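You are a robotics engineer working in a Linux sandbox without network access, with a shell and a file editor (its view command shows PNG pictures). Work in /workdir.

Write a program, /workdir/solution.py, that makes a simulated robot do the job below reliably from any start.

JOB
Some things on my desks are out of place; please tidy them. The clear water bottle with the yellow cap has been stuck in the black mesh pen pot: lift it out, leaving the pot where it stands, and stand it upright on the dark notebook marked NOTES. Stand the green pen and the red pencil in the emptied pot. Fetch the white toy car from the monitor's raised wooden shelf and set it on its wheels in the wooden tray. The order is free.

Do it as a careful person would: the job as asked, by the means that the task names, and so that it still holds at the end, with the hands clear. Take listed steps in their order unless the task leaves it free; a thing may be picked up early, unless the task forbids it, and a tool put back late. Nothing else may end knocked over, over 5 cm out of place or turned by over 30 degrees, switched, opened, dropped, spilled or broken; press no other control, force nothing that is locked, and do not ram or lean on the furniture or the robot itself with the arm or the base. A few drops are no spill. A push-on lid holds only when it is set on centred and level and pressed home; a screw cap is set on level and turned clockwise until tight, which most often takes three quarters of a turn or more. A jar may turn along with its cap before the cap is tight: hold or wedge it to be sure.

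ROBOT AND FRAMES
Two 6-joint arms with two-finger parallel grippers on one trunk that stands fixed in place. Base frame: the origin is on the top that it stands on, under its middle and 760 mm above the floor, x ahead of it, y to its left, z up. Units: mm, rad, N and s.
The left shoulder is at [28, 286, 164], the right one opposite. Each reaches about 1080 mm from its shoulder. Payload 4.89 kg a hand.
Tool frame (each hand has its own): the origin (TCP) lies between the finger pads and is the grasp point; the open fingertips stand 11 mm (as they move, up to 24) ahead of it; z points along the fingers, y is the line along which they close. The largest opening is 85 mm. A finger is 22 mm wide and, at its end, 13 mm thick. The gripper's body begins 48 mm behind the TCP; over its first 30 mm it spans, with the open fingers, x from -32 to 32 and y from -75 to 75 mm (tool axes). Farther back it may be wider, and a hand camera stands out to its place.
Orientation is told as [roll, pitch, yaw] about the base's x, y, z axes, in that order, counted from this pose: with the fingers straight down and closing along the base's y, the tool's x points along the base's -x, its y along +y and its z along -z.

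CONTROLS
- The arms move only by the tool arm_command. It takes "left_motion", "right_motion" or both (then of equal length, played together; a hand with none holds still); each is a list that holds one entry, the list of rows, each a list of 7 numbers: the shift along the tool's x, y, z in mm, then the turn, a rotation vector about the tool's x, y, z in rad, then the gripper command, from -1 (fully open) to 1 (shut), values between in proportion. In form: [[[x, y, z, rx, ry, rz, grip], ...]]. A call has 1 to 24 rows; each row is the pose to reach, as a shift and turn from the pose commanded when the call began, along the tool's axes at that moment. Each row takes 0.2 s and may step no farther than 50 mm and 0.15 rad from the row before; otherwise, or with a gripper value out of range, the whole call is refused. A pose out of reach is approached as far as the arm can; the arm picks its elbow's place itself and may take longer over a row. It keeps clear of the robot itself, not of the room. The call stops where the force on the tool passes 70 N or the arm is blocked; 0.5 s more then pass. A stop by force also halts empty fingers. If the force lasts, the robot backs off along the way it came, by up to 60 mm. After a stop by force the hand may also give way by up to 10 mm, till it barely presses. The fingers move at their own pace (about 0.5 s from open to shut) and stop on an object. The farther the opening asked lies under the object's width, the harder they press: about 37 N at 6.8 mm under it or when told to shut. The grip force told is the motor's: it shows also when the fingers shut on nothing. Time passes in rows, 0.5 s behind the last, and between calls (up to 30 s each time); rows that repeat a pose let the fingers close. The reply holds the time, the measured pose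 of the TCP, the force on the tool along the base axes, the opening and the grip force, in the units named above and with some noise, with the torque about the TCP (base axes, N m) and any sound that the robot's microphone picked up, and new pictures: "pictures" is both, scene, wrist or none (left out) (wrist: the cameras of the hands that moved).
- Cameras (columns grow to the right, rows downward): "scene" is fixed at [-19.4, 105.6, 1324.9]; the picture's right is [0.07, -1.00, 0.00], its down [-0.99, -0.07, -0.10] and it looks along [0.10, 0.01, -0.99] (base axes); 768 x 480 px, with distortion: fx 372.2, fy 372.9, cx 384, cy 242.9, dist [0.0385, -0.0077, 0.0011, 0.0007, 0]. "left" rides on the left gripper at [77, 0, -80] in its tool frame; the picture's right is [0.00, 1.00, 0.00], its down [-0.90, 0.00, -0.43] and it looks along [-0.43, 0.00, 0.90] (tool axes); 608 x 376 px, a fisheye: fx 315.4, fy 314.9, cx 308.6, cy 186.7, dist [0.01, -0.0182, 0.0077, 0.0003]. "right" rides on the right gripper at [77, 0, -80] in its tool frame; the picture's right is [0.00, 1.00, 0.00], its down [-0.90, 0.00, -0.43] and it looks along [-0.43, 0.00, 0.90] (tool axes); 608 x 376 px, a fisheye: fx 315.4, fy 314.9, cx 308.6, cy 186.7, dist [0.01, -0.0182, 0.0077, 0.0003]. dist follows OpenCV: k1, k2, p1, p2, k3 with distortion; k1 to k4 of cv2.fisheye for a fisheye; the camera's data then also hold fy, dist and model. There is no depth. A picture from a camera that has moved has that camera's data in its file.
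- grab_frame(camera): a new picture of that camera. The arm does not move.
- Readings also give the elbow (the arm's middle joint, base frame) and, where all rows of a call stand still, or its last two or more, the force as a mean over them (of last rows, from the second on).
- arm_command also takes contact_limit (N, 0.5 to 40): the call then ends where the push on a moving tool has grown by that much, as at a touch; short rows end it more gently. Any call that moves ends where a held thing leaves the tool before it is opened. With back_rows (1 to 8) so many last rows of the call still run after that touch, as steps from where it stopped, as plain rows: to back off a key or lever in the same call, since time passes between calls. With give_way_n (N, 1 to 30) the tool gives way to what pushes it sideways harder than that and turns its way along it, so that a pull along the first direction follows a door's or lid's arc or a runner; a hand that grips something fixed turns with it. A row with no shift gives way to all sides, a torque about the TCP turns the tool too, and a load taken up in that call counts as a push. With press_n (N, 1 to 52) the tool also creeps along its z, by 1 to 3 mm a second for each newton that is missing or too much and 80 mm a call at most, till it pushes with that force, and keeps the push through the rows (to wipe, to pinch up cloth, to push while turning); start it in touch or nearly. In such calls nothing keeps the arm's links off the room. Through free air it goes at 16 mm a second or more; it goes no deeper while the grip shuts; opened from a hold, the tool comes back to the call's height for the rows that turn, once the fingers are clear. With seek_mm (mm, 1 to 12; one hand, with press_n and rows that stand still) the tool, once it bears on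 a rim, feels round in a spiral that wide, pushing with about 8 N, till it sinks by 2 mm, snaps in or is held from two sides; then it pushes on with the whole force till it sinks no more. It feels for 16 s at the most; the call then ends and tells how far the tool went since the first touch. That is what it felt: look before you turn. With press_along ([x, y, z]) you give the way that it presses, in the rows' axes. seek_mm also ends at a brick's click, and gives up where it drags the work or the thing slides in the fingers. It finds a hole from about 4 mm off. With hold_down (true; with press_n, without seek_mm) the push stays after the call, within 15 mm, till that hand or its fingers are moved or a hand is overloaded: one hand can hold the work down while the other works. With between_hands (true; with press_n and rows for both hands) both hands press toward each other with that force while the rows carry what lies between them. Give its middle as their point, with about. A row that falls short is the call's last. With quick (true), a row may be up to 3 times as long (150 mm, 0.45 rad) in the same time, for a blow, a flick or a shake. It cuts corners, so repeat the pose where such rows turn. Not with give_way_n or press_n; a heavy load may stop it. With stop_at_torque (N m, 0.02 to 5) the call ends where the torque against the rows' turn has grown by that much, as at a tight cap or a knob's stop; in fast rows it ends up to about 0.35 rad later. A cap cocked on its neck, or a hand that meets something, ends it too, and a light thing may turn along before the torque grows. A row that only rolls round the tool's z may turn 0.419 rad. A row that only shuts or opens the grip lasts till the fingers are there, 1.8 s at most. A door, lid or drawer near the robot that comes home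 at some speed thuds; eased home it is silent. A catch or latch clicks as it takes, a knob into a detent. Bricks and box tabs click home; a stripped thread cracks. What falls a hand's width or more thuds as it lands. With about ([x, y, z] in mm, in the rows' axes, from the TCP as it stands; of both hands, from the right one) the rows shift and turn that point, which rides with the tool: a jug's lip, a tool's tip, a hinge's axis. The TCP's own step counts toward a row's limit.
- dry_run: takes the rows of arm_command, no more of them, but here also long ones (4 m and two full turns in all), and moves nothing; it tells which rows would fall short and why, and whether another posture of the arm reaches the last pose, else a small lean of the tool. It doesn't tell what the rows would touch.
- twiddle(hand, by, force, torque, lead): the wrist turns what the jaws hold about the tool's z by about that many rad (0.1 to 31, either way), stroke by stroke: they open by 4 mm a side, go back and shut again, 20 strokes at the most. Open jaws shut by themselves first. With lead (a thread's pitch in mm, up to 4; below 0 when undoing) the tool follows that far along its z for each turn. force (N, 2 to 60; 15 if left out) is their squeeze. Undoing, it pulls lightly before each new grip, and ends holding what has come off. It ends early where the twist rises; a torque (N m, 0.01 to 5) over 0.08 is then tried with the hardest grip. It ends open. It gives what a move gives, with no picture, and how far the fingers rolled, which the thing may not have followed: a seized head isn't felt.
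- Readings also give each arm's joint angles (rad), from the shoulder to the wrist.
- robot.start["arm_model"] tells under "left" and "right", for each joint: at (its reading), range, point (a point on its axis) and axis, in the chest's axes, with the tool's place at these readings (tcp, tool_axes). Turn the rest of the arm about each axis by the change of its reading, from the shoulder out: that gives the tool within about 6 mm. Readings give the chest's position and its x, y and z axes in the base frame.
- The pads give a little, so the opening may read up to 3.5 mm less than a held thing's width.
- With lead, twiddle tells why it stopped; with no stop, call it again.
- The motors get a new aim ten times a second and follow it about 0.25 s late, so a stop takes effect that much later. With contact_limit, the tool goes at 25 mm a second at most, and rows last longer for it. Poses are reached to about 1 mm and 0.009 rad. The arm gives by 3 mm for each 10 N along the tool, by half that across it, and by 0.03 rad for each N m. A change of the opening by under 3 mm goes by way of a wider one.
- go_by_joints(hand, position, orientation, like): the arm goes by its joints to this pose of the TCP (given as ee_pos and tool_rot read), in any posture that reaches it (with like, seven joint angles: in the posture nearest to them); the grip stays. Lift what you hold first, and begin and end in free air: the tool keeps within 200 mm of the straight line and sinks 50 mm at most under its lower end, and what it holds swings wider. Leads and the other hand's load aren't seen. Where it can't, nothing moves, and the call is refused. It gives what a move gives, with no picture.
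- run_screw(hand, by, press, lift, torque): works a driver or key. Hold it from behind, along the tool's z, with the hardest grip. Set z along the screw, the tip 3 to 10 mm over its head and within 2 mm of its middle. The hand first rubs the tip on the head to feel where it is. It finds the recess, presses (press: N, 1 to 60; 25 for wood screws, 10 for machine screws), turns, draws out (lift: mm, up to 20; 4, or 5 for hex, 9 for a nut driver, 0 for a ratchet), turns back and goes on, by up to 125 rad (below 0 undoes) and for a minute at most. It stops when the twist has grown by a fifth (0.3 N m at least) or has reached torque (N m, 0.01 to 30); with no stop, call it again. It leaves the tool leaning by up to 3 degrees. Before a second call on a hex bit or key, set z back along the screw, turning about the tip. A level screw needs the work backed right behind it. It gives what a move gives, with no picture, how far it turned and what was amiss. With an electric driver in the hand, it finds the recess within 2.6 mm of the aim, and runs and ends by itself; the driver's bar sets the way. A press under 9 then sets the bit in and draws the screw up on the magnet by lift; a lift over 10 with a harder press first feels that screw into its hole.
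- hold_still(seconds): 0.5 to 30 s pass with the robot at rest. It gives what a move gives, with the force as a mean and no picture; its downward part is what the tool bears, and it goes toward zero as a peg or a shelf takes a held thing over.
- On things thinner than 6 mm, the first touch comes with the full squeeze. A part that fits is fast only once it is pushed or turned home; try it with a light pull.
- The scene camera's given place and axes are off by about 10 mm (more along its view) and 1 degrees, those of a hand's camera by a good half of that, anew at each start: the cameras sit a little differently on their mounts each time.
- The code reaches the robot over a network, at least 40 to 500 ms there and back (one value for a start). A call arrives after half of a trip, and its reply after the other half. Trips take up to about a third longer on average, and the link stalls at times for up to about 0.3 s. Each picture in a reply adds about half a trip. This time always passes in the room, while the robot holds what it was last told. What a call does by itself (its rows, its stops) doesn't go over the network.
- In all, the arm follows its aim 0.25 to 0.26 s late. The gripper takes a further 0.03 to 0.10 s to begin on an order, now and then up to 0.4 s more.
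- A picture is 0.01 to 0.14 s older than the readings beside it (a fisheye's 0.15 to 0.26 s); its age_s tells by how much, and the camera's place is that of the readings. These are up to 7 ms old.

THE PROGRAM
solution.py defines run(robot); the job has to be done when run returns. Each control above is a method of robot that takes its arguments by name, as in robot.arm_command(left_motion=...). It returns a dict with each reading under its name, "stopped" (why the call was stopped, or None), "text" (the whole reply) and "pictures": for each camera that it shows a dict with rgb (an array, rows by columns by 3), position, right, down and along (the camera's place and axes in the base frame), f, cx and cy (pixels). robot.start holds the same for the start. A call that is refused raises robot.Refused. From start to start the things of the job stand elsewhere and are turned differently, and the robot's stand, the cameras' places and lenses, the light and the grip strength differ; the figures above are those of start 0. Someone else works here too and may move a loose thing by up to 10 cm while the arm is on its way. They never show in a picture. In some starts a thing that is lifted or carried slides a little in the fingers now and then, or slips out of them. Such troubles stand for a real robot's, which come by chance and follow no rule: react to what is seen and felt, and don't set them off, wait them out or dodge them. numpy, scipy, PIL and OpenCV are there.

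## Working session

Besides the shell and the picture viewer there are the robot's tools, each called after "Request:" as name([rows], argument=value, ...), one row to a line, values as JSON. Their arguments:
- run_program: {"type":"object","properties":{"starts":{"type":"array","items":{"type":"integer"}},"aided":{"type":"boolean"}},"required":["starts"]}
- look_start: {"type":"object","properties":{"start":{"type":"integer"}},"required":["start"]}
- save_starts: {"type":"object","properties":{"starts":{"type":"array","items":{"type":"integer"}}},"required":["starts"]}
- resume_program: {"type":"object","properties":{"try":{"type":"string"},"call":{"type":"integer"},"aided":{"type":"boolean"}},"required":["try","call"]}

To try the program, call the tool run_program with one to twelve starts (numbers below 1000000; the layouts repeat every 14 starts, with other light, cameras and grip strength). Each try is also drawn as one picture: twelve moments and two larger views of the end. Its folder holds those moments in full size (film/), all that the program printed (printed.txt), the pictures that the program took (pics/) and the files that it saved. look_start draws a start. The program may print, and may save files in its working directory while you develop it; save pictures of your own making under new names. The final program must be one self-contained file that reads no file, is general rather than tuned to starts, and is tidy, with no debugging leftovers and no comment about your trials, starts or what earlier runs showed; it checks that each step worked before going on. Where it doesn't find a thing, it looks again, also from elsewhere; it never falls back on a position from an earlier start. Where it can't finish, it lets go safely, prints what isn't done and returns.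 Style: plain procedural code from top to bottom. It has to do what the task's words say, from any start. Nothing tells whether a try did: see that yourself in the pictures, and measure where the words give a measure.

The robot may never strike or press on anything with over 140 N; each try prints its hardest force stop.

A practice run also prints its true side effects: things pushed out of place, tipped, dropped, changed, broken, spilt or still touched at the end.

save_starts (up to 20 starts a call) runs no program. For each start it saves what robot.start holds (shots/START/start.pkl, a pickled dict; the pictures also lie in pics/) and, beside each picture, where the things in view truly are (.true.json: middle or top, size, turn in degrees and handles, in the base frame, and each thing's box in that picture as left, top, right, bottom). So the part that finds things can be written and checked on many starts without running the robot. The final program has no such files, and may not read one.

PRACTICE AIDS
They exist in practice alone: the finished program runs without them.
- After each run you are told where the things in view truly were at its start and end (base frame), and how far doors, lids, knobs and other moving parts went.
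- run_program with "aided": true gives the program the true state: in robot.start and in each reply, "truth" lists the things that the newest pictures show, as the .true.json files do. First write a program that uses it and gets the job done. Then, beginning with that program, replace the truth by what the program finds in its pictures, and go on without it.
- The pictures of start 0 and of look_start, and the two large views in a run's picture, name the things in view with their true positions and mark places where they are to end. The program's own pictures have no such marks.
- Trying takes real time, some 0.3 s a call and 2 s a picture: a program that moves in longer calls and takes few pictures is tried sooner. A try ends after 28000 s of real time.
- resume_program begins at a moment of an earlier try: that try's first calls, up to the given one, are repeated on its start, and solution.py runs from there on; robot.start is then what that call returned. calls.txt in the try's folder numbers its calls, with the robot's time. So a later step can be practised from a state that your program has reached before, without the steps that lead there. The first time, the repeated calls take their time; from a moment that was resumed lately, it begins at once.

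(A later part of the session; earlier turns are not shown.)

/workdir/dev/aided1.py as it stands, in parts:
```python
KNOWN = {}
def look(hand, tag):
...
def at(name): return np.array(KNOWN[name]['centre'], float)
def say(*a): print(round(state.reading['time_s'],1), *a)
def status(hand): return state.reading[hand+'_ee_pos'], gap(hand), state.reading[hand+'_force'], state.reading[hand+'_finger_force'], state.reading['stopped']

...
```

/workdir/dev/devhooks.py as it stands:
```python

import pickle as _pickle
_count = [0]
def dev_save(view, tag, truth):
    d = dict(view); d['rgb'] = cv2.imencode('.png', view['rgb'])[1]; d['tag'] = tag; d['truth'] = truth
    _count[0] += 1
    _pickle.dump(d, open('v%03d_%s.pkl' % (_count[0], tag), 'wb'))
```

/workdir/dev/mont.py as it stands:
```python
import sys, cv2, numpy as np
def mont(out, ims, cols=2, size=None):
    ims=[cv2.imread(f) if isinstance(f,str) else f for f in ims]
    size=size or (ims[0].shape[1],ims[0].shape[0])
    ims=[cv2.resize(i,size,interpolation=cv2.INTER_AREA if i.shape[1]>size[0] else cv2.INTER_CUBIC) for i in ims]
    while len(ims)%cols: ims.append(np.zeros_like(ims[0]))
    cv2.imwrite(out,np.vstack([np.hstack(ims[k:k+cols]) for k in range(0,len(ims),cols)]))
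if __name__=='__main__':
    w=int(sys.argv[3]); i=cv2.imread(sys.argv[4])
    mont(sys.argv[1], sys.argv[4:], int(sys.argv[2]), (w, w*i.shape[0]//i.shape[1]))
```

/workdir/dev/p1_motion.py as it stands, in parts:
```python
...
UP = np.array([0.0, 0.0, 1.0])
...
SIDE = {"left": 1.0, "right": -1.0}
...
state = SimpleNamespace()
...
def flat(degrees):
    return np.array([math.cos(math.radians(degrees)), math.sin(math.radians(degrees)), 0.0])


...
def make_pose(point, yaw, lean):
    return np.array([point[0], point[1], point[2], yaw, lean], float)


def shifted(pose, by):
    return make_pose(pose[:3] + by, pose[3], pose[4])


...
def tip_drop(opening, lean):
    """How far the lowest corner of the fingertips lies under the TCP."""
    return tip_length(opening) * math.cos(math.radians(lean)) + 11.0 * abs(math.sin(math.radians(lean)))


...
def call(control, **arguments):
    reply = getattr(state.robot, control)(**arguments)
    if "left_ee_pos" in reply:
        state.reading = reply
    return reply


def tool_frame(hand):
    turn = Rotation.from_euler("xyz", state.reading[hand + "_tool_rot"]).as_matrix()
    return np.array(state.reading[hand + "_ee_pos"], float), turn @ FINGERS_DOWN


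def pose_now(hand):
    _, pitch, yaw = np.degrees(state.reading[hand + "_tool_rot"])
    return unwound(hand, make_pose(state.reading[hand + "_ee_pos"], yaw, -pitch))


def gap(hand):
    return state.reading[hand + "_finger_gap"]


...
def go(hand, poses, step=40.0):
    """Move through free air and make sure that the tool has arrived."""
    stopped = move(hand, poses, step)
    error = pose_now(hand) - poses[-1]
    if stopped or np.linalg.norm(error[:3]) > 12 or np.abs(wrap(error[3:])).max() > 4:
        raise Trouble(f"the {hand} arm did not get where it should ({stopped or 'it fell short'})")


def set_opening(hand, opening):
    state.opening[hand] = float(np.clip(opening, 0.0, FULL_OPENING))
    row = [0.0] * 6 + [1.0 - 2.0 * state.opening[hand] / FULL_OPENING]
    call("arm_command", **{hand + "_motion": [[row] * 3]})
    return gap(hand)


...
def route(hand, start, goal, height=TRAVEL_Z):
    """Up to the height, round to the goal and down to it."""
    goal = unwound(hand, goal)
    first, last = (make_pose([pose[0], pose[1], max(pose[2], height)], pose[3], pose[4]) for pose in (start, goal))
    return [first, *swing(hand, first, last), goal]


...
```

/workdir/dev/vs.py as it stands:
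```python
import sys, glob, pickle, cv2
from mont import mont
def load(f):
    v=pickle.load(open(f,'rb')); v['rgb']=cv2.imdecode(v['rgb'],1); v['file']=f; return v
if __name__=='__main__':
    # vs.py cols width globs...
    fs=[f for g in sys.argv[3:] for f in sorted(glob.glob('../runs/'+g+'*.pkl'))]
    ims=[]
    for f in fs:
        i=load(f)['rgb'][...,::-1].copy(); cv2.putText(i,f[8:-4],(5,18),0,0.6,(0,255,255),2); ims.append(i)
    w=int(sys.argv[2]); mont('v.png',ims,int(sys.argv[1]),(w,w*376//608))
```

Request:
run_program(starts=[2,3,4,5], aided=true)

```text
start 2: the program ran to its end; ended at 232 s after 139 calls; force stops 0; side effects: none; picture: runs/006_start2/film.png
truly, at the start (base frame, mm): water bottle middle [400.0, 0.0, 111.0], turned 0.0 degrees; notebook middle [550.0, -141.0, 7.0], turned -89.0 degrees; pen middle [69.0, -188.0, 5.0], turned 172.0 degrees; pen pot top [400.0, 0.0, 4.0], turned 0.0 degrees; pencil middle [133.0, 77.0, 4.0], turned -138.0 degrees; toy coupe middle [-53.0, 947.0, 167.0], turned 4.0 degrees; wooden tray top [530.0, 60.0, 6.0], turned 90.0 degrees; spray bottle trigger middle [563.0, -270.0, 225.0], turned to -0.0 degrees (shut 0.0, open 20.0); lid middle [400.0, 0.0, 214.0], turned 0.0 degrees; power strip switch middle [652.0, 215.0, 40.0], turned to 12.0 degrees (shut -12.0, open 12.0); wooden tray middle [530.0, 60.0, 23.0], turned 90.0 degrees; spray bottle middle [600.0, -270.0, 135.0], turned 0.0 degrees; harmonica middle [400.0, 200.0, 11.0], turned -105.0 degrees; aa battery middle [501.0, 314.0, 7.0], turned 20.0 degrees; pen pot middle [400.0, 0.0, 49.0], turned 0.0 degrees; water dish middle [590.0, -400.0, 20.0], turned 0.0 degrees
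truly, at the end (base frame, mm): water bottle middle [548.0, -140.0, 120.0], turned 0.0 degrees; notebook middle [550.0, -141.0, 7.0], turned -89.0 degrees; pen middle [397.0, 15.0, 64.0], turned -143.0 degrees; pen pot top [400.0, 0.0, 4.0], turned 0.0 degrees; pencil middle [387.0, 13.0, 76.0], turned -78.0 degrees; toy coupe middle [515.0, 60.0, 18.0], turned 90.0 degrees; wooden tray top [530.0, 60.0, 6.0], turned 90.0 degrees; lid middle [548.0, -140.0, 223.0], turned 0.0 degrees; spray bottle trigger middle [563.0, -270.0, 225.0], turned to -0.0 degrees (shut 0.0, open 20.0); pen pot middle [400.0, 0.0, 49.0], turned 0.0 degrees; spray bottle middle [600.0, -270.0, 135.0], turned 0.0 degrees; wireless headphones middle [315.0, -670.0, 37.0], turned -80.0 degrees; drive gain knob middle [316.0, -298.0, 43.0], turned to 135.0 degrees (shut 0.0, open 270.0); wooden tray middle [530.0, 60.0, 23.0], turned 90.0 degrees; drive tone knob middle [316.0, -332.0, 43.0], turned to 135.0 degrees (shut 0.0, open 270.0); guitar capo middle [512.0, -312.0, 6.0], turned 100.0 degrees
truly, parts that move: spray bottle trigger turns from 0 (shut) to 20 (open) degrees: -0 at the start, -0 to -0 on the way, -0 at the end; power strip switch turns from -12 (shut) to 12 (open) degrees: 12 at the start, 12 to 12 on the way, 12 at the end; capo jaw turns from 0 (shut) to 25 (open) degrees: -0 at the start, -0 to -0 on the way, -0 at the end; tempo dial turns from 0 (shut) to 270 (open) degrees: 67.5 at the start, 67.5 to 67.5 on the way, 67.5 at the end; metronome switch turns from -12 (shut) to 12 (open) degrees: -12 at the start, -12 to -12 on the way, -12 at the end; drive gain knob turns from 0 (shut) to 270 (open) degrees: 135 at the start, 135 to 135 on the way, 135 at the end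; drive tone knob turns from 0 (shut) to 270 (open) degrees: 135 at the start, 135 to 135 on the way, 135 at the end; drive pedal footswitch slides from 0 (shut) to 2 (open) mm: -0 at the start, -0 to -0 on the way, -0 at the end
6.0]
     in hand [35.  -1.1 50.8] 76 -144.0 [17.0, 157.0]
112.5 pen down ([403.1, 1.4, 134.7], 11.7, [-0.6, 1.3, 0.4], 27.2, "stopped in row 6 (right hand): the force on the tool changed by as much as was asked; the commanded pose now lies on the row's line, as far along as the tool got") [403.    1.7 133.6  30.   41. ]
   moved pen_placed 116.6 pen [410.0, 5.0, 87.0] -> [405.0, 3.0, 62.0] -136.0 58
    {'name': 'pen', 'centre': [405.0, 3.0, 62.0], 'size': [142.0, 12.0, 10.0], 'yaw': -136.0, 'tilt': 58, 'foot_top_z': [0.0, 125.0]}
122.3 pencil 36 options
122.3 pencil plan right [186. 125.  27.  42. -35.] [393.   6. 163.  90.  41.] 204 92
134.5 pencil grasp ([187.1, 125.1, 27.2], 7.7, [0.8, 1.0, 0.0], 28.0, None)
136.4 pencil lift ([187.5, 123.5, 56.9], 7.7, [0.2, 0.6, 0.0], 27.6, None)
     in hand [46.1  0.5 61. ] 1 -138.0 [29.0, 39.0]
143.1 pencil over ([392.8, -3.8, 287.7], 7.7, [-0.4, 0.2, -1.2], 27.7, None)
     in hand [46.8  0.  60.9] 76 -91.0 [127.0, 296.0]
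     in hand [47.4 -0.1 59.4] 75 -92.0 [18.0, 186.0]
149.1 pencil down ([393.3, 6.2, 162.8], 7.7, [0.0, -0.9, -0.3], 27.9, "stopped in row 8 (right hand): the force on the tool changed by as much as was asked; the commanded pose now lies on the row's line, as far along as the tool got") [393.1   5.7 162.9  90.   41. ]
   moved pencil_placed 153.2 pen [397.0, 11.0, 62.0] -> [397.0, 15.0, 64.0] -143.0 57
   moved pencil_placed 153.2 pencil [392.0, 8.0, 102.0] -> [387.0, 13.0, 76.0] -78.0 70
    {'name': 'pencil', 'centre': [387.0, 13.0, 76.0], 'size': [172.0, 8.0, 8.0], 'yaw': -78.0, 'tilt': 70, 'foot_top_z': [2.0, 149.0]}
189.7 car pre ([-50.1, 898.1, 187.1], 85.1, [-0.1, 0.2, -0.3], 0.1, None) [-52.7 943.2 179.6 274.  -38. ]
195.8 car grasp ([-52.1, 942.6, 179.2], 73.7, [0.3, 0.1, 0.0], 28.0, None)
     in hand [-3.8 -0.2 12.6] 1 4.0 [168.0, 185.0] 73.7
     in hand [-3.9  0.3 11.9] 0 4.0 [167.0, 185.0] 73.7
     in hand [-3.6  0.4 11.7] 0 90.0 [156.0, 173.0] 73.7
     in hand [-3.1 -0.  11.5] 1 90.0 [18.0, 35.0] 73.7
218.4 car down ([519.4, 59.5, 29.4], 73.7, [0.0, -0.5, 1.3], 28.1, "stopped in row 5 (left hand): the force on the tool changed by as much as was asked; the commanded pose now lies on the row's line, as far along as the tool got") [518.8  60.   26.6   0.  -38. ]
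   moved car_placed 224.1 toy coupe [514.0, 62.0, 27.0] -> [515.0, 60.0, 18.0] 90.0 0
    {'name': 'toy coupe', 'centre': [515.0, 60.0, 18.0], 'size': [74.0, 27.0, 17.0], 'yaw': 90.0, 'tilt': 0, 'foot_top_z': [9.0, 26.0]}

start 3: the program ran to its end; ended at 152 s after 109 calls; force stops 0; side effects: car white tipped; car white was dropped, not set down; picture: runs/006_start3/film.png
truly, at the start (base frame, mm): water bottle middle [400.0, 0.0, 111.0], turned 0.0 degrees; notebook middle [440.0, -160.0, 7.0], turned -88.0 degrees; pen middle [162.0, -219.0, 5.0], turned 34.0 degrees; pen pot top [400.0, 0.0, 4.0], turned 0.0 degrees; pencil middle [154.0, 33.0, 4.0], turned 66.0 degrees; toy coupe middle [-53.0, 947.0, 167.0], turned 4.0 degrees; wooden tray top [530.0, 60.0, 6.0], turned 90.0 degrees; spray bottle trigger middle [563.0, -270.0, 225.0], turned to -0.0 degrees (shut 0.0, open 20.0); lid middle [400.0, 0.0, 214.0], turned 0.0 degrees; spray bottle middle [600.0, -270.0, 135.0], turned 0.0 degrees; water dish middle [590.0, -400.0, 20.0], turned 0.0 degrees; crumpled paper ball middle [549.0, -520.0, 16.0]; wooden tray middle [530.0, 60.0, 23.0], turned 90.0 degrees; power strip switch middle [652.0, 215.0, 40.0], turned to 12.0 degrees (shut -12.0, open 12.0); capo jaw middle [526.0, -310.0, 6.0], turned to -0.0 degrees (shut 0.0, open 25.0); pen pot middle [400.0, 0.0, 49.0], turned 0.0 degrees
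truly, at the end (base frame, mm): water bottle middle [438.0, -160.0, 120.0], turned 0.0 degrees; notebook middle [440.0, -160.0, 7.0], turned -88.0 degrees; pen middle [418.0, -11.0, 71.0], turned -33.0 degrees; pen pot top [400.0, 0.0, 4.0], turned 0.0 degrees; pencil middle [400.0, -15.0, 75.0], turned 93.0 degrees; toy coupe middle [102.0, 672.0, 9.0], turned 87.0 degrees; wooden tray top [530.0, 60.0, 6.0], turned 90.0 degrees; headphone volume knob middle [-45.0, 918.0, 30.0], turned to 160.0 degrees (shut 0.0, open 270.0); line gain knob middle [-89.0, 915.0, 30.0], turned to 90.0 degrees (shut 0.0, open 270.0); big volume knob middle [-118.0, 912.0, 23.0], turned to 90.0 degrees (shut 0.0, open 270.0); toy car front wheel middle [-201.0, 944.0, 161.0], turned to -0.0 degrees (shut 0.0, open 360.0); microphone gain knob middle [-164.0, 910.0, 30.0], turned to 160.0 degrees (shut 0.0, open 270.0); brightness button middle [78.0, 905.0, 356.0], slid to -0.0 (shut 0.0, open 1.0); microphone plug middle [-185.0, 888.0, 23.0], turned 3.0 degrees; toy roadster middle [-224.0, 946.0, 167.0], turned -4.0 degrees; toy car front wheel middle [103.0, 695.0, 15.0], turned to 137.0 degrees (shut 0.0, open 360.0)
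truly, parts that move: spray bottle trigger turns from 0 (shut) to 20 (open) degrees: -0 at the start, -0 to -0 on the way, -0 at the end; power strip switch turns from -12 (shut) to 12 (open) degrees: 12 at the start, 12 to 12 on the way, 12 at the end; capo jaw turns from 0 (shut) to 25 (open) degrees: -0 at the start, -0 to -0 on the way, -0 at the end; tempo dial turns from 0 (shut) to 270 (open) degrees: 67.5 at the start, 67.5 to 67.5 on the way, 67.5 at the end; metronome switch turns from -12 (shut) to 12 (open) degrees: -12 at the start, -12 to -12 on the way, -12 at the end; drive gain knob turns from 0 (shut) to 270 (open) degrees: 135 at the start, 135 to 135 on the way, 135 at the end; drive tone knob turns from 0 (shut) to 270 (open) degrees: 135 at the start, 135 to 135 on the way, 135 at the end; drive pedal footswitch slides from 0 (shut) to 2 (open) mm: -0 at the start, -0 to -0 on the way, -0 at the end
 -0.8 52.5] 78 -32.0 [126.0, 267.0]
     in hand [34.1 -0.8 52. ] 78 -35.0 [16.0, 157.0]
75.7 pen down ([403.1, -0.6, 135.3], 8.8, [0.7, -0.1, -0.4], 31.8, "stopped in row 7 (left hand): the force on the tool changed by as much as was asked; the commanded pose now lies on the row's line, as far along as the tool got") [403.   -1.7 133.6 -30.   41. ]
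   moved pen_placed 79.6 pen [410.0, -6.0, 87.0] -> [418.0, -11.0, 71.0] -33.0 69
    {'name': 'pen', 'centre': [418.0, -11.0, 71.0], 'size': [142.0, 12.0, 10.0], 'yaw': -33.0, 'tilt': 69, 'foot_top_z': [3.0, 139.0]}
84.6 pencil 24 options
84.6 pencil plan left [ 125.  -33.   27. -114.  -35.] [393.  -6. 163. -90.  41.] 178 136
95.9 pencil grasp ([124.9, -32.4, 26.7], 7.6, [-0.6, 0.3, -1.1], 32.0, None)
97.4 pencil lift ([124.5, -33.6, 57.2], 7.6, [-0.8, 0.4, 0.1], 32.0, None)
     in hand [46.2 -0.1 59.4] 4 66.0 [30.0, 39.0]
102.5 pencil over ([394.2, 4.9, 287.5], 7.6, [-0.8, 0.2, -0.5], 32.3, None)
     in hand [45.9 -0.8 60.1] 76 93.0 [128.0, 296.0]
     in hand [45.7  0.2 60.3] 76 91.0 [19.0, 188.0]
107.5 pencil down ([393.8, -6.3, 163.2], 7.6, [-0.6, -0.7, 2.1], 31.9, "stopped in row 7 (left hand): the force on the tool changed by as much as was asked; the commanded pose now lies on the row's line, as far along as the tool got") [393.1  -5.7 162.9 -90.   41. ]
   moved pencil_placed 111.2 pencil [393.0, -11.0, 103.0] -> [400.0, -15.0, 75.0] 93.0 66
    {'name': 'pencil', 'centre': [400.0, -15.0, 75.0], 'size': [172.0, 8.0, 8.0], 'yaw': 93.0, 'tilt': 66, 'foot_top_z': [2.0, 147.0]}
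142.0 car pre ([-50.9, 897.2, 187.3], 85.2, [-0.8, -0.7, 0.2], 0.0, None) [-52.7 943.2 179.6 274.  -38. ]
147.3 car grasp ([-52.3, 941.6, 180.2], 74.1, [1.1, 0.1, 3.1], 31.4, None)
     in hand [-3.9  0.4 13.8] 0 5.0 [165.0, 183.0] 74.1
151.4 TROUBLE the left arm did not get where it should (stopped in row 7 (left hand): the held thing left the tool; the commanded pose is now the measured one) ([-42.1, 794.4, 187.2], 0.0, [0.3, 0.7, -0.4], 25.5, 'stopped in row 7 (left hand): the held thing left the tool; the commanded pose is now the measured one') [44.6, -345.7, 583.4]
left joints allow a turn about the tool's z of: [5.411, -0.698]
chest position: [-0.0, -0.1, 164.1]
chest axes: [[1.0, 0.0, 0.0], [0.0, 1.0, 0.0], [0.0, 0.0, 1.0]]
heard: thud
stopped in row 7 (left hand): the held thing left the tool; the commanded pose is now the measured one
   moved trouble 151.4 toy coupe [-53.0, 949.0, 174.0] -> [102.0, 672.0, 9.0] 87.0 180

start 4: the program ran to its end; ended at 126 s after 85 calls; force stops 0; side effects: none; picture: runs/006_start4/film.png
truly, at the start (base frame, mm): water bottle middle [350.0, 50.0, 111.0], turned 0.0 degrees; notebook middle [390.0, -110.0, 7.0], turned -88.0 degrees; pen middle [112.0, 219.0, 5.0], turned -50.0 degrees; pen pot top [350.0, 50.0, 4.0], turned 0.0 degrees; pencil middle [120.0, -111.0, 4.0], turned 132.0 degrees; toy coupe middle [-103.0, 997.0, 167.0], turned 4.0 degrees; wooden tray top [480.0, 110.0, 6.0], turned 90.0 degrees; spray bottle trigger middle [513.0, -220.0, 225.0], turned to -0.0 degrees (shut 0.0, open 20.0); spray bottle middle [550.0, -220.0, 135.0], turned 0.0 degrees; power strip switch middle [602.0, 265.0, 40.0], turned to 12.0 degrees (shut -12.0, open 12.0); lid middle [350.0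, 50.0, 214.0], turned 0.0 degrees; aa battery middle [451.0, 364.0, 7.0], turned 20.0 degrees; capo jaw middle [476.0, -260.0, 6.0], turned to -0.0 degrees (shut 0.0, open 25.0); guitar capo middle [462.0, -262.0, 6.0], turned 100.0 degrees; guitar string box middle [491.0, 468.0, 12.0], turned -81.0 degrees; bass string box middle [495.0, 468.0, 4.0], turned -90.0 degrees
truly, at the end (base frame, mm): water bottle middle [387.0, -110.0, 120.0], turned -1.0 degrees; notebook middle [390.0, -110.0, 7.0], turned -88.0 degrees; pen middle [367.0, 40.0, 70.0], turned -37.0 degrees; pen pot top [350.0, 50.0, 4.0], turned 0.0 degrees; pencil middle [120.0, -111.0, 4.0], turned 132.0 degrees; toy coupe middle [-103.0, 997.0, 167.0], turned 4.0 degrees; wooden tray top [480.0, 110.0, 6.0], turned 90.0 degrees; drive pedal footswitch middle [194.0, -265.0, 46.0], slid to -0.0 (shut 0.0, open 2.0); sponge middle [240.0, 140.0, 16.0]; drive pedal middle [230.0, -265.0, 18.0], turned -90.0 degrees; drive gain knob middle [266.0, -248.0, 43.0], turned to 135.0 degrees (shut 0.0, open 270.0); pen pot middle [350.0, 50.0, 49.0], turned 0.0 degrees; drive tone knob middle [266.0, -282.0, 43.0], turned to 135.0 degrees (shut 0.0, open 270.0); lid middle [387.0, -110.0, 223.0], turned -1.0 degrees; patch lead plug middle [299.0, -281.0, 18.0], turned -90.0 degrees; echo pedal footswitch middle [194.0, -385.0, 46.0], slid to -0.0 (shut 0.0, open 2.0)
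truly, parts that move: spray bottle trigger turns from 0 (shut) to 20 (open) degrees: -0 at the start, -0 to -0 on the way, -0 at the end; power strip switch turns from -12 (shut) to 12 (open) degrees: 12 at the start, 12 to 12 on the way, 12 at the end; capo jaw turns from 0 (shut) to 25 (open) degrees: -0 at the start, -0 to -0 on the way, -0 at the end; tempo dial turns from 0 (shut) to 270 (open) degrees: 67.5 at the start, 67.5 to 67.5 on the way, 67.5 at the end; drive gain knob turns from 0 (shut) to 270 (open) degrees: 135 at the start, 135 to 135 on the way, 135 at the end; drive tone knob turns from 0 (shut) to 270 (open) degrees: 135 at the start, 135 to 135 on the way, 135 at the end; drive pedal footswitch slides from 0 (shut) to 2 (open) mm: -0 at the start, -0 to -0 on the way, -0 at the end; metronome switch turns from -12 (shut) to 12 (open) degrees: -12 at the start, -12 to -12 on the way, -12 at the end
e now lies on the row's line, as far along as the tool got") [353.   48.3 133.6 -30.   41. ]
   moved pen_placed 87.2 pen [359.0, 44.0, 90.0] -> [367.0, 40.0, 70.0] -37.0 67
    {'name': 'pen', 'centre': [367.0, 40.0, 70.0], 'size': [142.0, 12.0, 10.0], 'yaw': -37.0, 'tilt': 67, 'foot_top_z': [2.0, 138.0]}
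92.7 pencil 31 options
  no [  72.  -58.   27. -228.  -35.] left hand would fall short: row 3, 4 (row 3: joint 6 at its end (1 is at the shoulder); short by 18.0 mm and 0.454 rad; no clear posture reaches the last pose from here; 
  no [  74.  -60.   28. -228.  -25.] left hand would fall short: row 3, 4 (row 3: joint 6 at its end (1 is at the shoulder); short by 18.0 mm and 0.454 rad; no clear posture reaches the last pose from here; 
  no [  76.  -63.   27. -228.  -15.] left hand would fall short: row 3, 4 (row 3: joint 6 at its end (1 is at the shoulder); short by 17.0 mm and 0.454 rad; no clear posture reaches the last pose from here; 
  no [ 164. -159.   27.  -48.  -15.] left hand would fall short: row 3, 4 (row 3: the arm would meet the other arm; short by 31.0 mm and 0.035 rad; another posture of the arm reaches the last pose)
  no [ 166. -162.   28.  -48.  -25.] left hand would fall short: row 3, 4 (row 3: the arm would meet the other arm; short by 47.0 mm and 0.052 rad; another posture of the arm reaches the last pose)
119.1 pencil 19 options
  no [ 72. -58.  27. 132. -35.] right hand would fall short: row 4 (row 4: the arm would meet the robot's body; short by 209.0 mm and 0.0 rad; no clear posture reaches the last pose from here; it does w
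  no [ 74. -60.  28. 132. -25.] right hand would fall short: row 4 (row 4: the arm would meet the robot's body; short by 124.0 mm and 0.0 rad; no clear posture reaches the last pose from here; it does w
  no [ 76. -63.  27. 132. -15.] right hand would fall short: row 4 (row 4: the arm would meet the robot's body; short by 8.0 mm and 0.0 rad; no clear posture reaches the last pose from here; it does wit
119.1 pencil plan right [ 74. -60.  28. 132. -25.] [339.  61. 160. 120.  51.] 162 6
125.3 TROUBLE the right arm did not get where it should (it fell short) ([74.7, -56.1, 138.1], 36.4, [-0.6, -0.3, 0.0], 0.0, None) ht hand out of reach, approached as far as the arm can: row 3 (row 3: the arm would meet the robot's body; short by 24.0 mm and 0.0 rad)
right joints allow a turn about the tool's z of: [0.349, -2.094]
chest position: [-0.2, 0.1, 163.9]
chest axes: [[1.0, 0.0, 0.0], [0.0, 1.0, 0.0], [0.0, 0.0, 1.0]]

start 5: the program ran to its end; ended at 56 s after 50 calls; force stops 0; side effects: none; picture: runs/006_start5/film.png
truly, at the start (base frame, mm): water bottle middle [350.0, 0.0, 111.0], turned 0.0 degrees; notebook middle [390.0, -160.0, 7.0], turned -88.0 degrees; pen middle [135.0, 45.0, 5.0], turned -91.0 degrees; pen pot top [350.0, 0.0, 4.0], turned 0.0 degrees; pencil middle [207.0, -116.0, 4.0], turned 82.0 degrees; toy coupe middle [-103.0, 947.0, 167.0], turned 4.0 degrees; wooden tray top [480.0, 60.0, 6.0], turned 90.0 degrees; spray bottle trigger middle [513.0, -270.0, 225.0], turned to -0.0 degrees (shut 0.0, open 20.0); power strip switch middle [602.0, 215.0, 40.0], turned to 12.0 degrees (shut -12.0, open 12.0); spray bottle middle [550.0, -270.0, 135.0], turned 0.0 degrees; water dish middle [540.0, -400.0, 20.0], turned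 0.0 degrees; wooden tray middle [480.0, 60.0, 23.0], turned 90.0 degrees; lid middle [350.0, 0.0, 214.0], turned 0.0 degrees; aa battery middle [451.0, 314.0, 7.0], turned 20.0 degrees; crumpled paper ball middle [499.0, -520.0, 16.0]; capo jaw middle [476.0, -310.0, 6.0], turned to -0.0 degrees (shut 0.0, open 25.0)
truly, at the end (base frame, mm): water bottle middle [390.0, -157.0, 120.0], turned 0.0 degrees; notebook middle [390.0, -160.0, 7.0], turned -88.0 degrees; pen middle [132.0, 54.0, 5.0], turned -90.0 degrees; pen pot top [350.0, 0.0, 4.0], turned 0.0 degrees; pencil middle [207.0, -116.0, 4.0], turned 82.0 degrees; toy coupe middle [-103.0, 947.0, 167.0], turned 4.0 degrees; wooden tray top [480.0, 60.0, 6.0], turned 90.0 degrees; sponge middle [240.0, 90.0, 16.0]; pen pot middle [350.0, 0.0, 49.0], turned 0.0 degrees; tempo dial middle [232.0, 213.0, 35.0], turned to 67.5 degrees (shut 0.0, open 270.0); metronome middle [240.0, 240.0, 14.0], turned -90.0 degrees; metronome switch middle [222.0, 265.0, 32.0], turned to -12.0 degrees (shut -12.0, open 12.0); harmonica middle [350.0, 200.0, 11.0], turned -105.0 degrees; drive gain knob middle [266.0, -298.0, 43.0], turned to 135.0 degrees (shut 0.0, open 270.0); drive pedal middle [230.0, -315.0, 18.0], turned -90.0 degrees; drive tone knob middle [266.0, -332.0, 43.0], turned to 135.0 degrees (shut 0.0, open 270.0)
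truly, parts that move: spray bottle trigger turns from 0 (shut) to 20 (open) degrees: -0 at the start, -0 to -0 on the way, -0 at the end; power strip switch turns from -12 (shut) to 12 (open) degrees: 12 at the start, 12 to 12 on the way, 12 at the end; capo jaw turns from 0 (shut) to 25 (open) degrees: -0 at the start, -0 to -0 on the way, -0 at the end; tempo dial turns from 0 (shut) to 270 (open) degrees: 67.5 at the start, 67.5 to 67.5 on the way, 67.5 at the end; drive gain knob turns from 0 (shut) to 270 (open) degrees: 135 at the start, 135 to 135 on the way, 135 at the end; drive pedal footswitch slides from 0 (shut) to 2 (open) mm: -0 at the start, -0 to -0 on the way, -0 at the end; drive tone knob turns from 0 (shut) to 270 (open) degrees: 135 at the start, 135 to 135 on the way, 135 at the end; metronome switch turns from -12 (shut) to 12 (open) degrees: -12 at the start, -12 to -12 on the way, -12 at the end
27.4 bottle grasp ([349.5, -2.3, 223.6], 31.1, [0.9, -0.1, 2.1], 40.2, None)
29.8 bottle lifted ([349.5, 0.7, 240.2], 31.1, [0.4, -0.7, -4.4], 39.8, None)
31.7 bottle up ([352.1, -0.3, 335.8], 31.1, [1.6, -0.9, -4.6], 40.1, None)
34.2 bottle over ([387.3, -160.6, 334.8], 31.1, [-0.6, 0.0, -4.1], 39.9, None)
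38.6 bottle down ([390.6, -160.1, 232.7], 31.1, [-0.1, 0.3, -2.8], 39.5, "stopped in row 9 (left hand): the force on the tool changed by as much as was asked; the commanded pose now lies on the row's line, as far along as the tool got")
   moved placed 41.9 water bottle [393.0, -157.0, 141.0] -> [390.0, -157.0, 120.0] 0.0 0
   moved placed 41.9 lid [393.0, -158.0, 245.0] -> [390.0, -157.0, 223.0] 0.0 0
46.6 pen 27 options
46.6 pen plan left [134. -12.  27. -91. -35.] [352.  -3. 134. -60.  41.] 128 134
55.1 pen grasp ([134.7, -13.1, 30.9], 0.3, [0.2, -2.1, 2.9], 30.1, None)
56.1 TROUBLE the left arm did not get where it should (stopped in row 3 (left hand): the held thing left the tool; the commanded pose is now the measured one) ([134.5, -10.6, 36.6], 0.3, [-0.2, -0.3, 0.0], 31.0, 'stopped in row 3 (left hand): the held thing left the tool; the commanded pose is now the measured one') right_elbow: [45.3, -347.5, 582.5]
left joints allow a turn about the tool's z of: [2.618, -3.316]
chest position: [0.1, -0.1, 164.0]
chest axes: [[1.0, 0.0, 0.0], [0.0, 1.0, 0.0], [0.0, 0.0, 1.0]]
stopped in row 3 (left hand): the held thing left the tool; the commanded pose is now the measured one
   moved trouble 56.1 pen [135.0, 45.0, 5.0] -> [132.0, 54.0, 5.0] -90.0 18
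```

```bash
cd /workdir/dev; grep -h "moved\|retry" ../runs/006_start[2345]/printed.txt | grep -v "placed" | cut -c1-200; ls ../runs/006_start3/; python3 vs.py 3 560 '006_start5/v*pen_low' '006_start5/v*pen_at' '006_start5/v01[6-7]_trouble'  '006_start3/v*car_at' '006_start3/v*car_lift' '006_start2/v*car_lift' '006_start2/v*car_out' '006_start2/v*tray2' '006_start2/v*pen_lift'; grep -A3 "car grasp" ../runs/006_start3/printed.txt | cut -c1-100; tail -5 ../runs/006_start3/calls.txt
```

```text
   moved trouble 151.4 toy coupe [-53.0, 949.0, 174.0] -> [102.0, 672.0, 9.0] 87.0 180
   moved trouble 56.1 pen [135.0, 45.0, 5.0] -> [132.0, 54.0, 5.0] -90.0 18
calls.txt
film
film.png
pics
printed.txt
solution.py
v001_survey.pkl
v002_survey.pkl
v003_survey.pkl
v004_survey.pkl
v005_cap.pkl
v006_cap2.pkl
v007_cap_at.pkl
v008_held.pkl
v009_held2.pkl
v010_held3.pkl
v011_placed.pkl
v012_pot.pkl
v013_pot.pkl
v014_pen_high.pkl
v015_pen_low.pkl
v016_pen_at.pkl
v017_pen_lift.pkl
v018_pen_over.pkl
v019_pen_in.pkl
v020_pen_placed.pkl
v021_pen_placed2.pkl
v022_pencil_high.pkl
v023_pencil_low.pkl
v024_pencil_at.pkl
v025_pencil_lift.pkl
v026_pencil_over.pkl
v027_pencil_in.pkl
v028_pencil_placed.pkl
v029_pencil_placed2.pkl
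v030_shelf.pkl
v031_shelf.pkl
v032_shelf.pkl
v033_car_far.pkl
v034_car_near.pkl
v035_car_near.pkl
v036_car_at.pkl
v037_car_lift.pkl
v038_trouble.pkl
v039_trouble.pkl
147.3 car grasp ([-52.3, 941.6, 180.2], 74.1, [1.1, 0.1, 3.1], 31.4, None)
     in hand [-3.9  0.4 13.8] 0 5.0 [165.0, 183.0] 74.1
151.4 TROUBLE the left arm did not get where it should (stopped in row 7 (left hand): the held thing
left joints allow a turn about the tool's z of: [5.411, -0.698]
105 148.3 s arm_command
106 148.5 s grab_frame
107 151.4 s arm_command
108 151.6 s grab_frame
109 151.8 s grab_frame
```

View /workdir/dev/v.png

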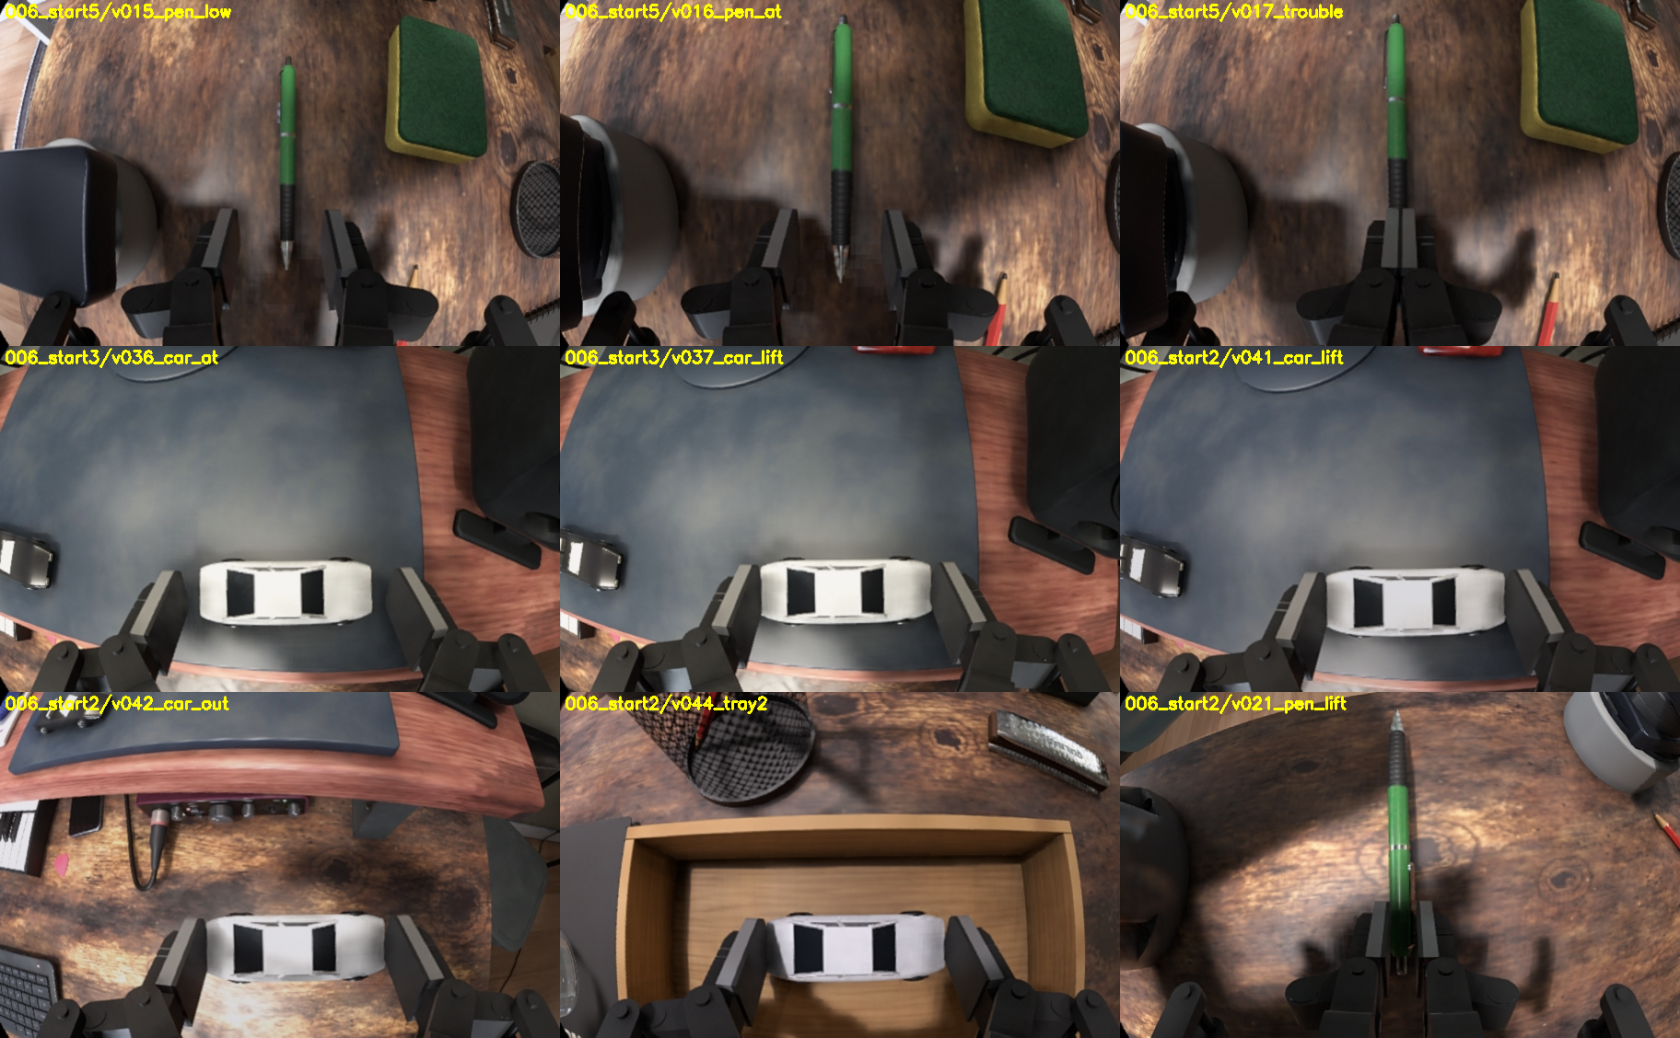

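```bash
cd /workdir/dev; sed -n 92,106p ../runs/006_start3/calls.txt; cat p1_motion.py devhooks.py > ../solution.py; sed -n '/^KNOWN/,/^def survey/p' aided1.py | head -n -1 >> ../solution.py; cat >> ../solution.py <<'EOF'
def arm_base(hand): return np.array([60, 420*SIDE[hand], 164.0])
def run(robot):
    print(list(robot.start.keys()))
    state.robot, state.reading, state.opening, state.active = robot, robot.start, {"left": 85.0, "right": 85.0}, 'left'
    hand = 'left'; call('hold_still', seconds=0.5); look(hand, 'a')
    c = at('toy coupe'); yaw = 274; lean = -38
    g = make_pose(c*[1,1,0] + 1.0*flat(yaw) + UP*(159 + tip_drop(72, lean) + 0.5), yaw, lean)
    go(hand, [shifted(g, 5*UP)], 5); go(hand, [g], 3)
    set_opening(hand, 0); say(status(hand))
    def inhand():
        look(hand, 'b'); t = KNOWN['toy coupe']; o, A = tool_frame(hand)
        say('     in hand', (A.T@(at('toy coupe')-o)).round(1), t['tilt'], t['yaw'], t['foot_top_z'], gap(hand))
    go(hand, [shifted(g, 8*UP)], 4); inhand()
    try:
        for k in range(1, 4):
            go(hand, [shifted(g, 8*UP + 50*k*flat(yaw))], 25); inhand()
        go(hand, route(hand, pose_now(hand), make_pose([520, 60, 170], 0, lean), 260), 30); inhand()
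    except Trouble as e:
        say(e, status(hand)); inhand()
EOF
```

```text
92 127.5 s grab_frame
93 129.8 s arm_command
94 130.0 s grab_frame
95 135.2 s arm_command
96 138.6 s arm_command
97 138.8 s grab_frame
98 140.9 s arm_command
99 141.1 s grab_frame
100 142.0 s arm_command
101 142.2 s grab_frame
102 145.6 s arm_command
103 145.7 s grab_frame
104 147.3 s arm_command
105 148.3 s arm_command
106 148.5 s grab_frame
```

Request:
resume_program(try="006_start3", call=100, aided=true)

```text
start 3: the program ran to its end; ended at 153 s after 13 calls; force stops 0; side effects: car white was dropped, not set down; picture: runs/007_start3/film.png
truly, at the start (base frame, mm): water bottle middle [400.0, 0.0, 111.0], turned 0.0 degrees; notebook middle [440.0, -160.0, 7.0], turned -88.0 degrees; pen middle [162.0, -219.0, 5.0], turned 34.0 degrees; pen pot top [400.0, 0.0, 4.0], turned 0.0 degrees; pencil middle [154.0, 33.0, 4.0], turned 66.0 degrees; toy coupe middle [-53.0, 947.0, 167.0], turned 4.0 degrees; wooden tray top [530.0, 60.0, 6.0], turned 90.0 degrees; spray bottle trigger middle [563.0, -270.0, 225.0], turned to -0.0 degrees (shut 0.0, open 20.0); lid middle [400.0, 0.0, 214.0], turned 0.0 degrees; spray bottle middle [600.0, -270.0, 135.0], turned 0.0 degrees; water dish middle [590.0, -400.0, 20.0], turned 0.0 degrees; crumpled paper ball middle [549.0, -520.0, 16.0]; wooden tray middle [530.0, 60.0, 23.0], turned 90.0 degrees; power strip switch middle [652.0, 215.0, 40.0], turned to 12.0 degrees (shut -12.0, open 12.0); capo jaw middle [526.0, -310.0, 6.0], turned to -0.0 degrees (shut 0.0, open 25.0); pen pot middle [400.0, 0.0, 49.0], turned 0.0 degrees
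truly, at the end (base frame, mm): water bottle middle [439.0, -159.0, 120.0], turned 0.0 degrees; notebook middle [440.0, -160.0, 7.0], turned -88.0 degrees; pen middle [418.0, -10.0, 71.0], turned -36.0 degrees; pen pot top [400.0, 0.0, 4.0], turned 0.0 degrees; pencil middle [400.0, -15.0, 75.0], turned 92.0 degrees; toy coupe middle [-41.0, 850.0, 12.0], turned -21.0 degrees; wooden tray top [530.0, 60.0, 6.0], turned 90.0 degrees; line gain knob middle [-89.0, 915.0, 30.0], turned to 90.0 degrees (shut 0.0, open 270.0); toy car front wheel middle [-201.0, 944.0, 161.0], turned to -0.0 degrees (shut 0.0, open 360.0); big volume knob middle [-118.0, 912.0, 23.0], turned to 90.0 degrees (shut 0.0, open 270.0); microphone gain knob middle [-164.0, 910.0, 30.0], turned to 160.0 degrees (shut 0.0, open 270.0); toy roadster middle [-224.0, 946.0, 167.0], turned -4.0 degrees; brightness button middle [78.0, 905.0, 356.0], slid to -0.0 (shut 0.0, open 1.0); audio interface middle [-123.0, 969.0, 24.0], turned 3.0 degrees; microphone plug middle [-185.0, 888.0, 23.0], turned 3.0 degrees; toy car rear wheel middle [-247.0, 948.0, 161.0], turned to -0.0 degrees (shut 0.0, open 360.0)
truly, parts that move: spray bottle trigger turns from 0 (shut) to 20 (open) degrees: -0 at the start, -0 to -0 on the way, -0 at the end; power strip switch turns from -12 (shut) to 12 (open) degrees: 12 at the start, 12 to 12 on the way, 12 at the end; capo jaw turns from 0 (shut) to 25 (open) degrees: -0 at the start, -0 to -0 on the way, -0 at the end; tempo dial turns from 0 (shut) to 270 (open) degrees: 67.5 at the start, 67.5 to 67.5 on the way, 67.5 at the end; metronome switch turns from -12 (shut) to 12 (open) degrees: -12 at the start, -12 to -12 on the way, -12 at the end; drive gain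 knob turns from 0 (shut) to 270 (open) degrees: 135 at the start, 135 to 135 on the way, 135 at the end; drive tone knob turns from 0 (shut) to 270 (open) degrees: 135 at the start, 135 to 135 on the way, 135 at the end; drive pedal footswitch slides from 0 (shut) to 2 (open) mm: -0 at the start, -0 to -0 on the way, -0 at the end
['stopped', 'text', 'time_s', 'left_ee_pos', 'left_tool_rot', 'left_force', 'left_moment', 'left_finger_gap', 'left_finger_force', 'left_joint angles', 'left_elbow', 'right_ee_pos', 'right_tool_rot', 'right_force', 'right_moment', 'right_finger_gap', 'right_finger_force', 'right_joint angles', 'right_elbow', "left joints allow a turn about the tool's z of", 'chest position', 'chest axes', 'truth', 'pictures', 'arm_model']
147.5 ([-54.1, 946.3, 179.4], 74.2, [0.3, 1.2, 1.9], 31.9, None)
148.7      in hand [-6.   0.6  8.7] 3 4.0 [164.0, 186.0] 74.2
150.0      in hand [-5.5  0.9  9.3] 3 5.0 [165.0, 186.0] 74.2
   moved b 151.5 toy coupe [-48.0, 898.0, 176.0] -> [-39.0, 842.0, 26.0] -5.0 29
151.5      in hand [-103.6    6.1  123.1] 29 -5.0 [0.0, 52.0] 74.2
152.7 the left arm did not get where it should (stopped in row 2 (left hand): the held thing left the tool; the commanded pose is now the measured one) ([-46.1, 843.7, 186.4], 0.0, [-0.7, -0.9, 0.5], 25.9, 'stopped in row 2 (left hand): the held thing left the tool; the commanded pose is now the measured one')
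   moved b 152.7 toy coupe [-39.0, 842.0, 26.0] -> [-41.0, 850.0, 12.0] -21.0 0
152.7      in hand [-102.7    4.3  141.1] 0 -21.0 [3.0, 20.0] 0.0
```

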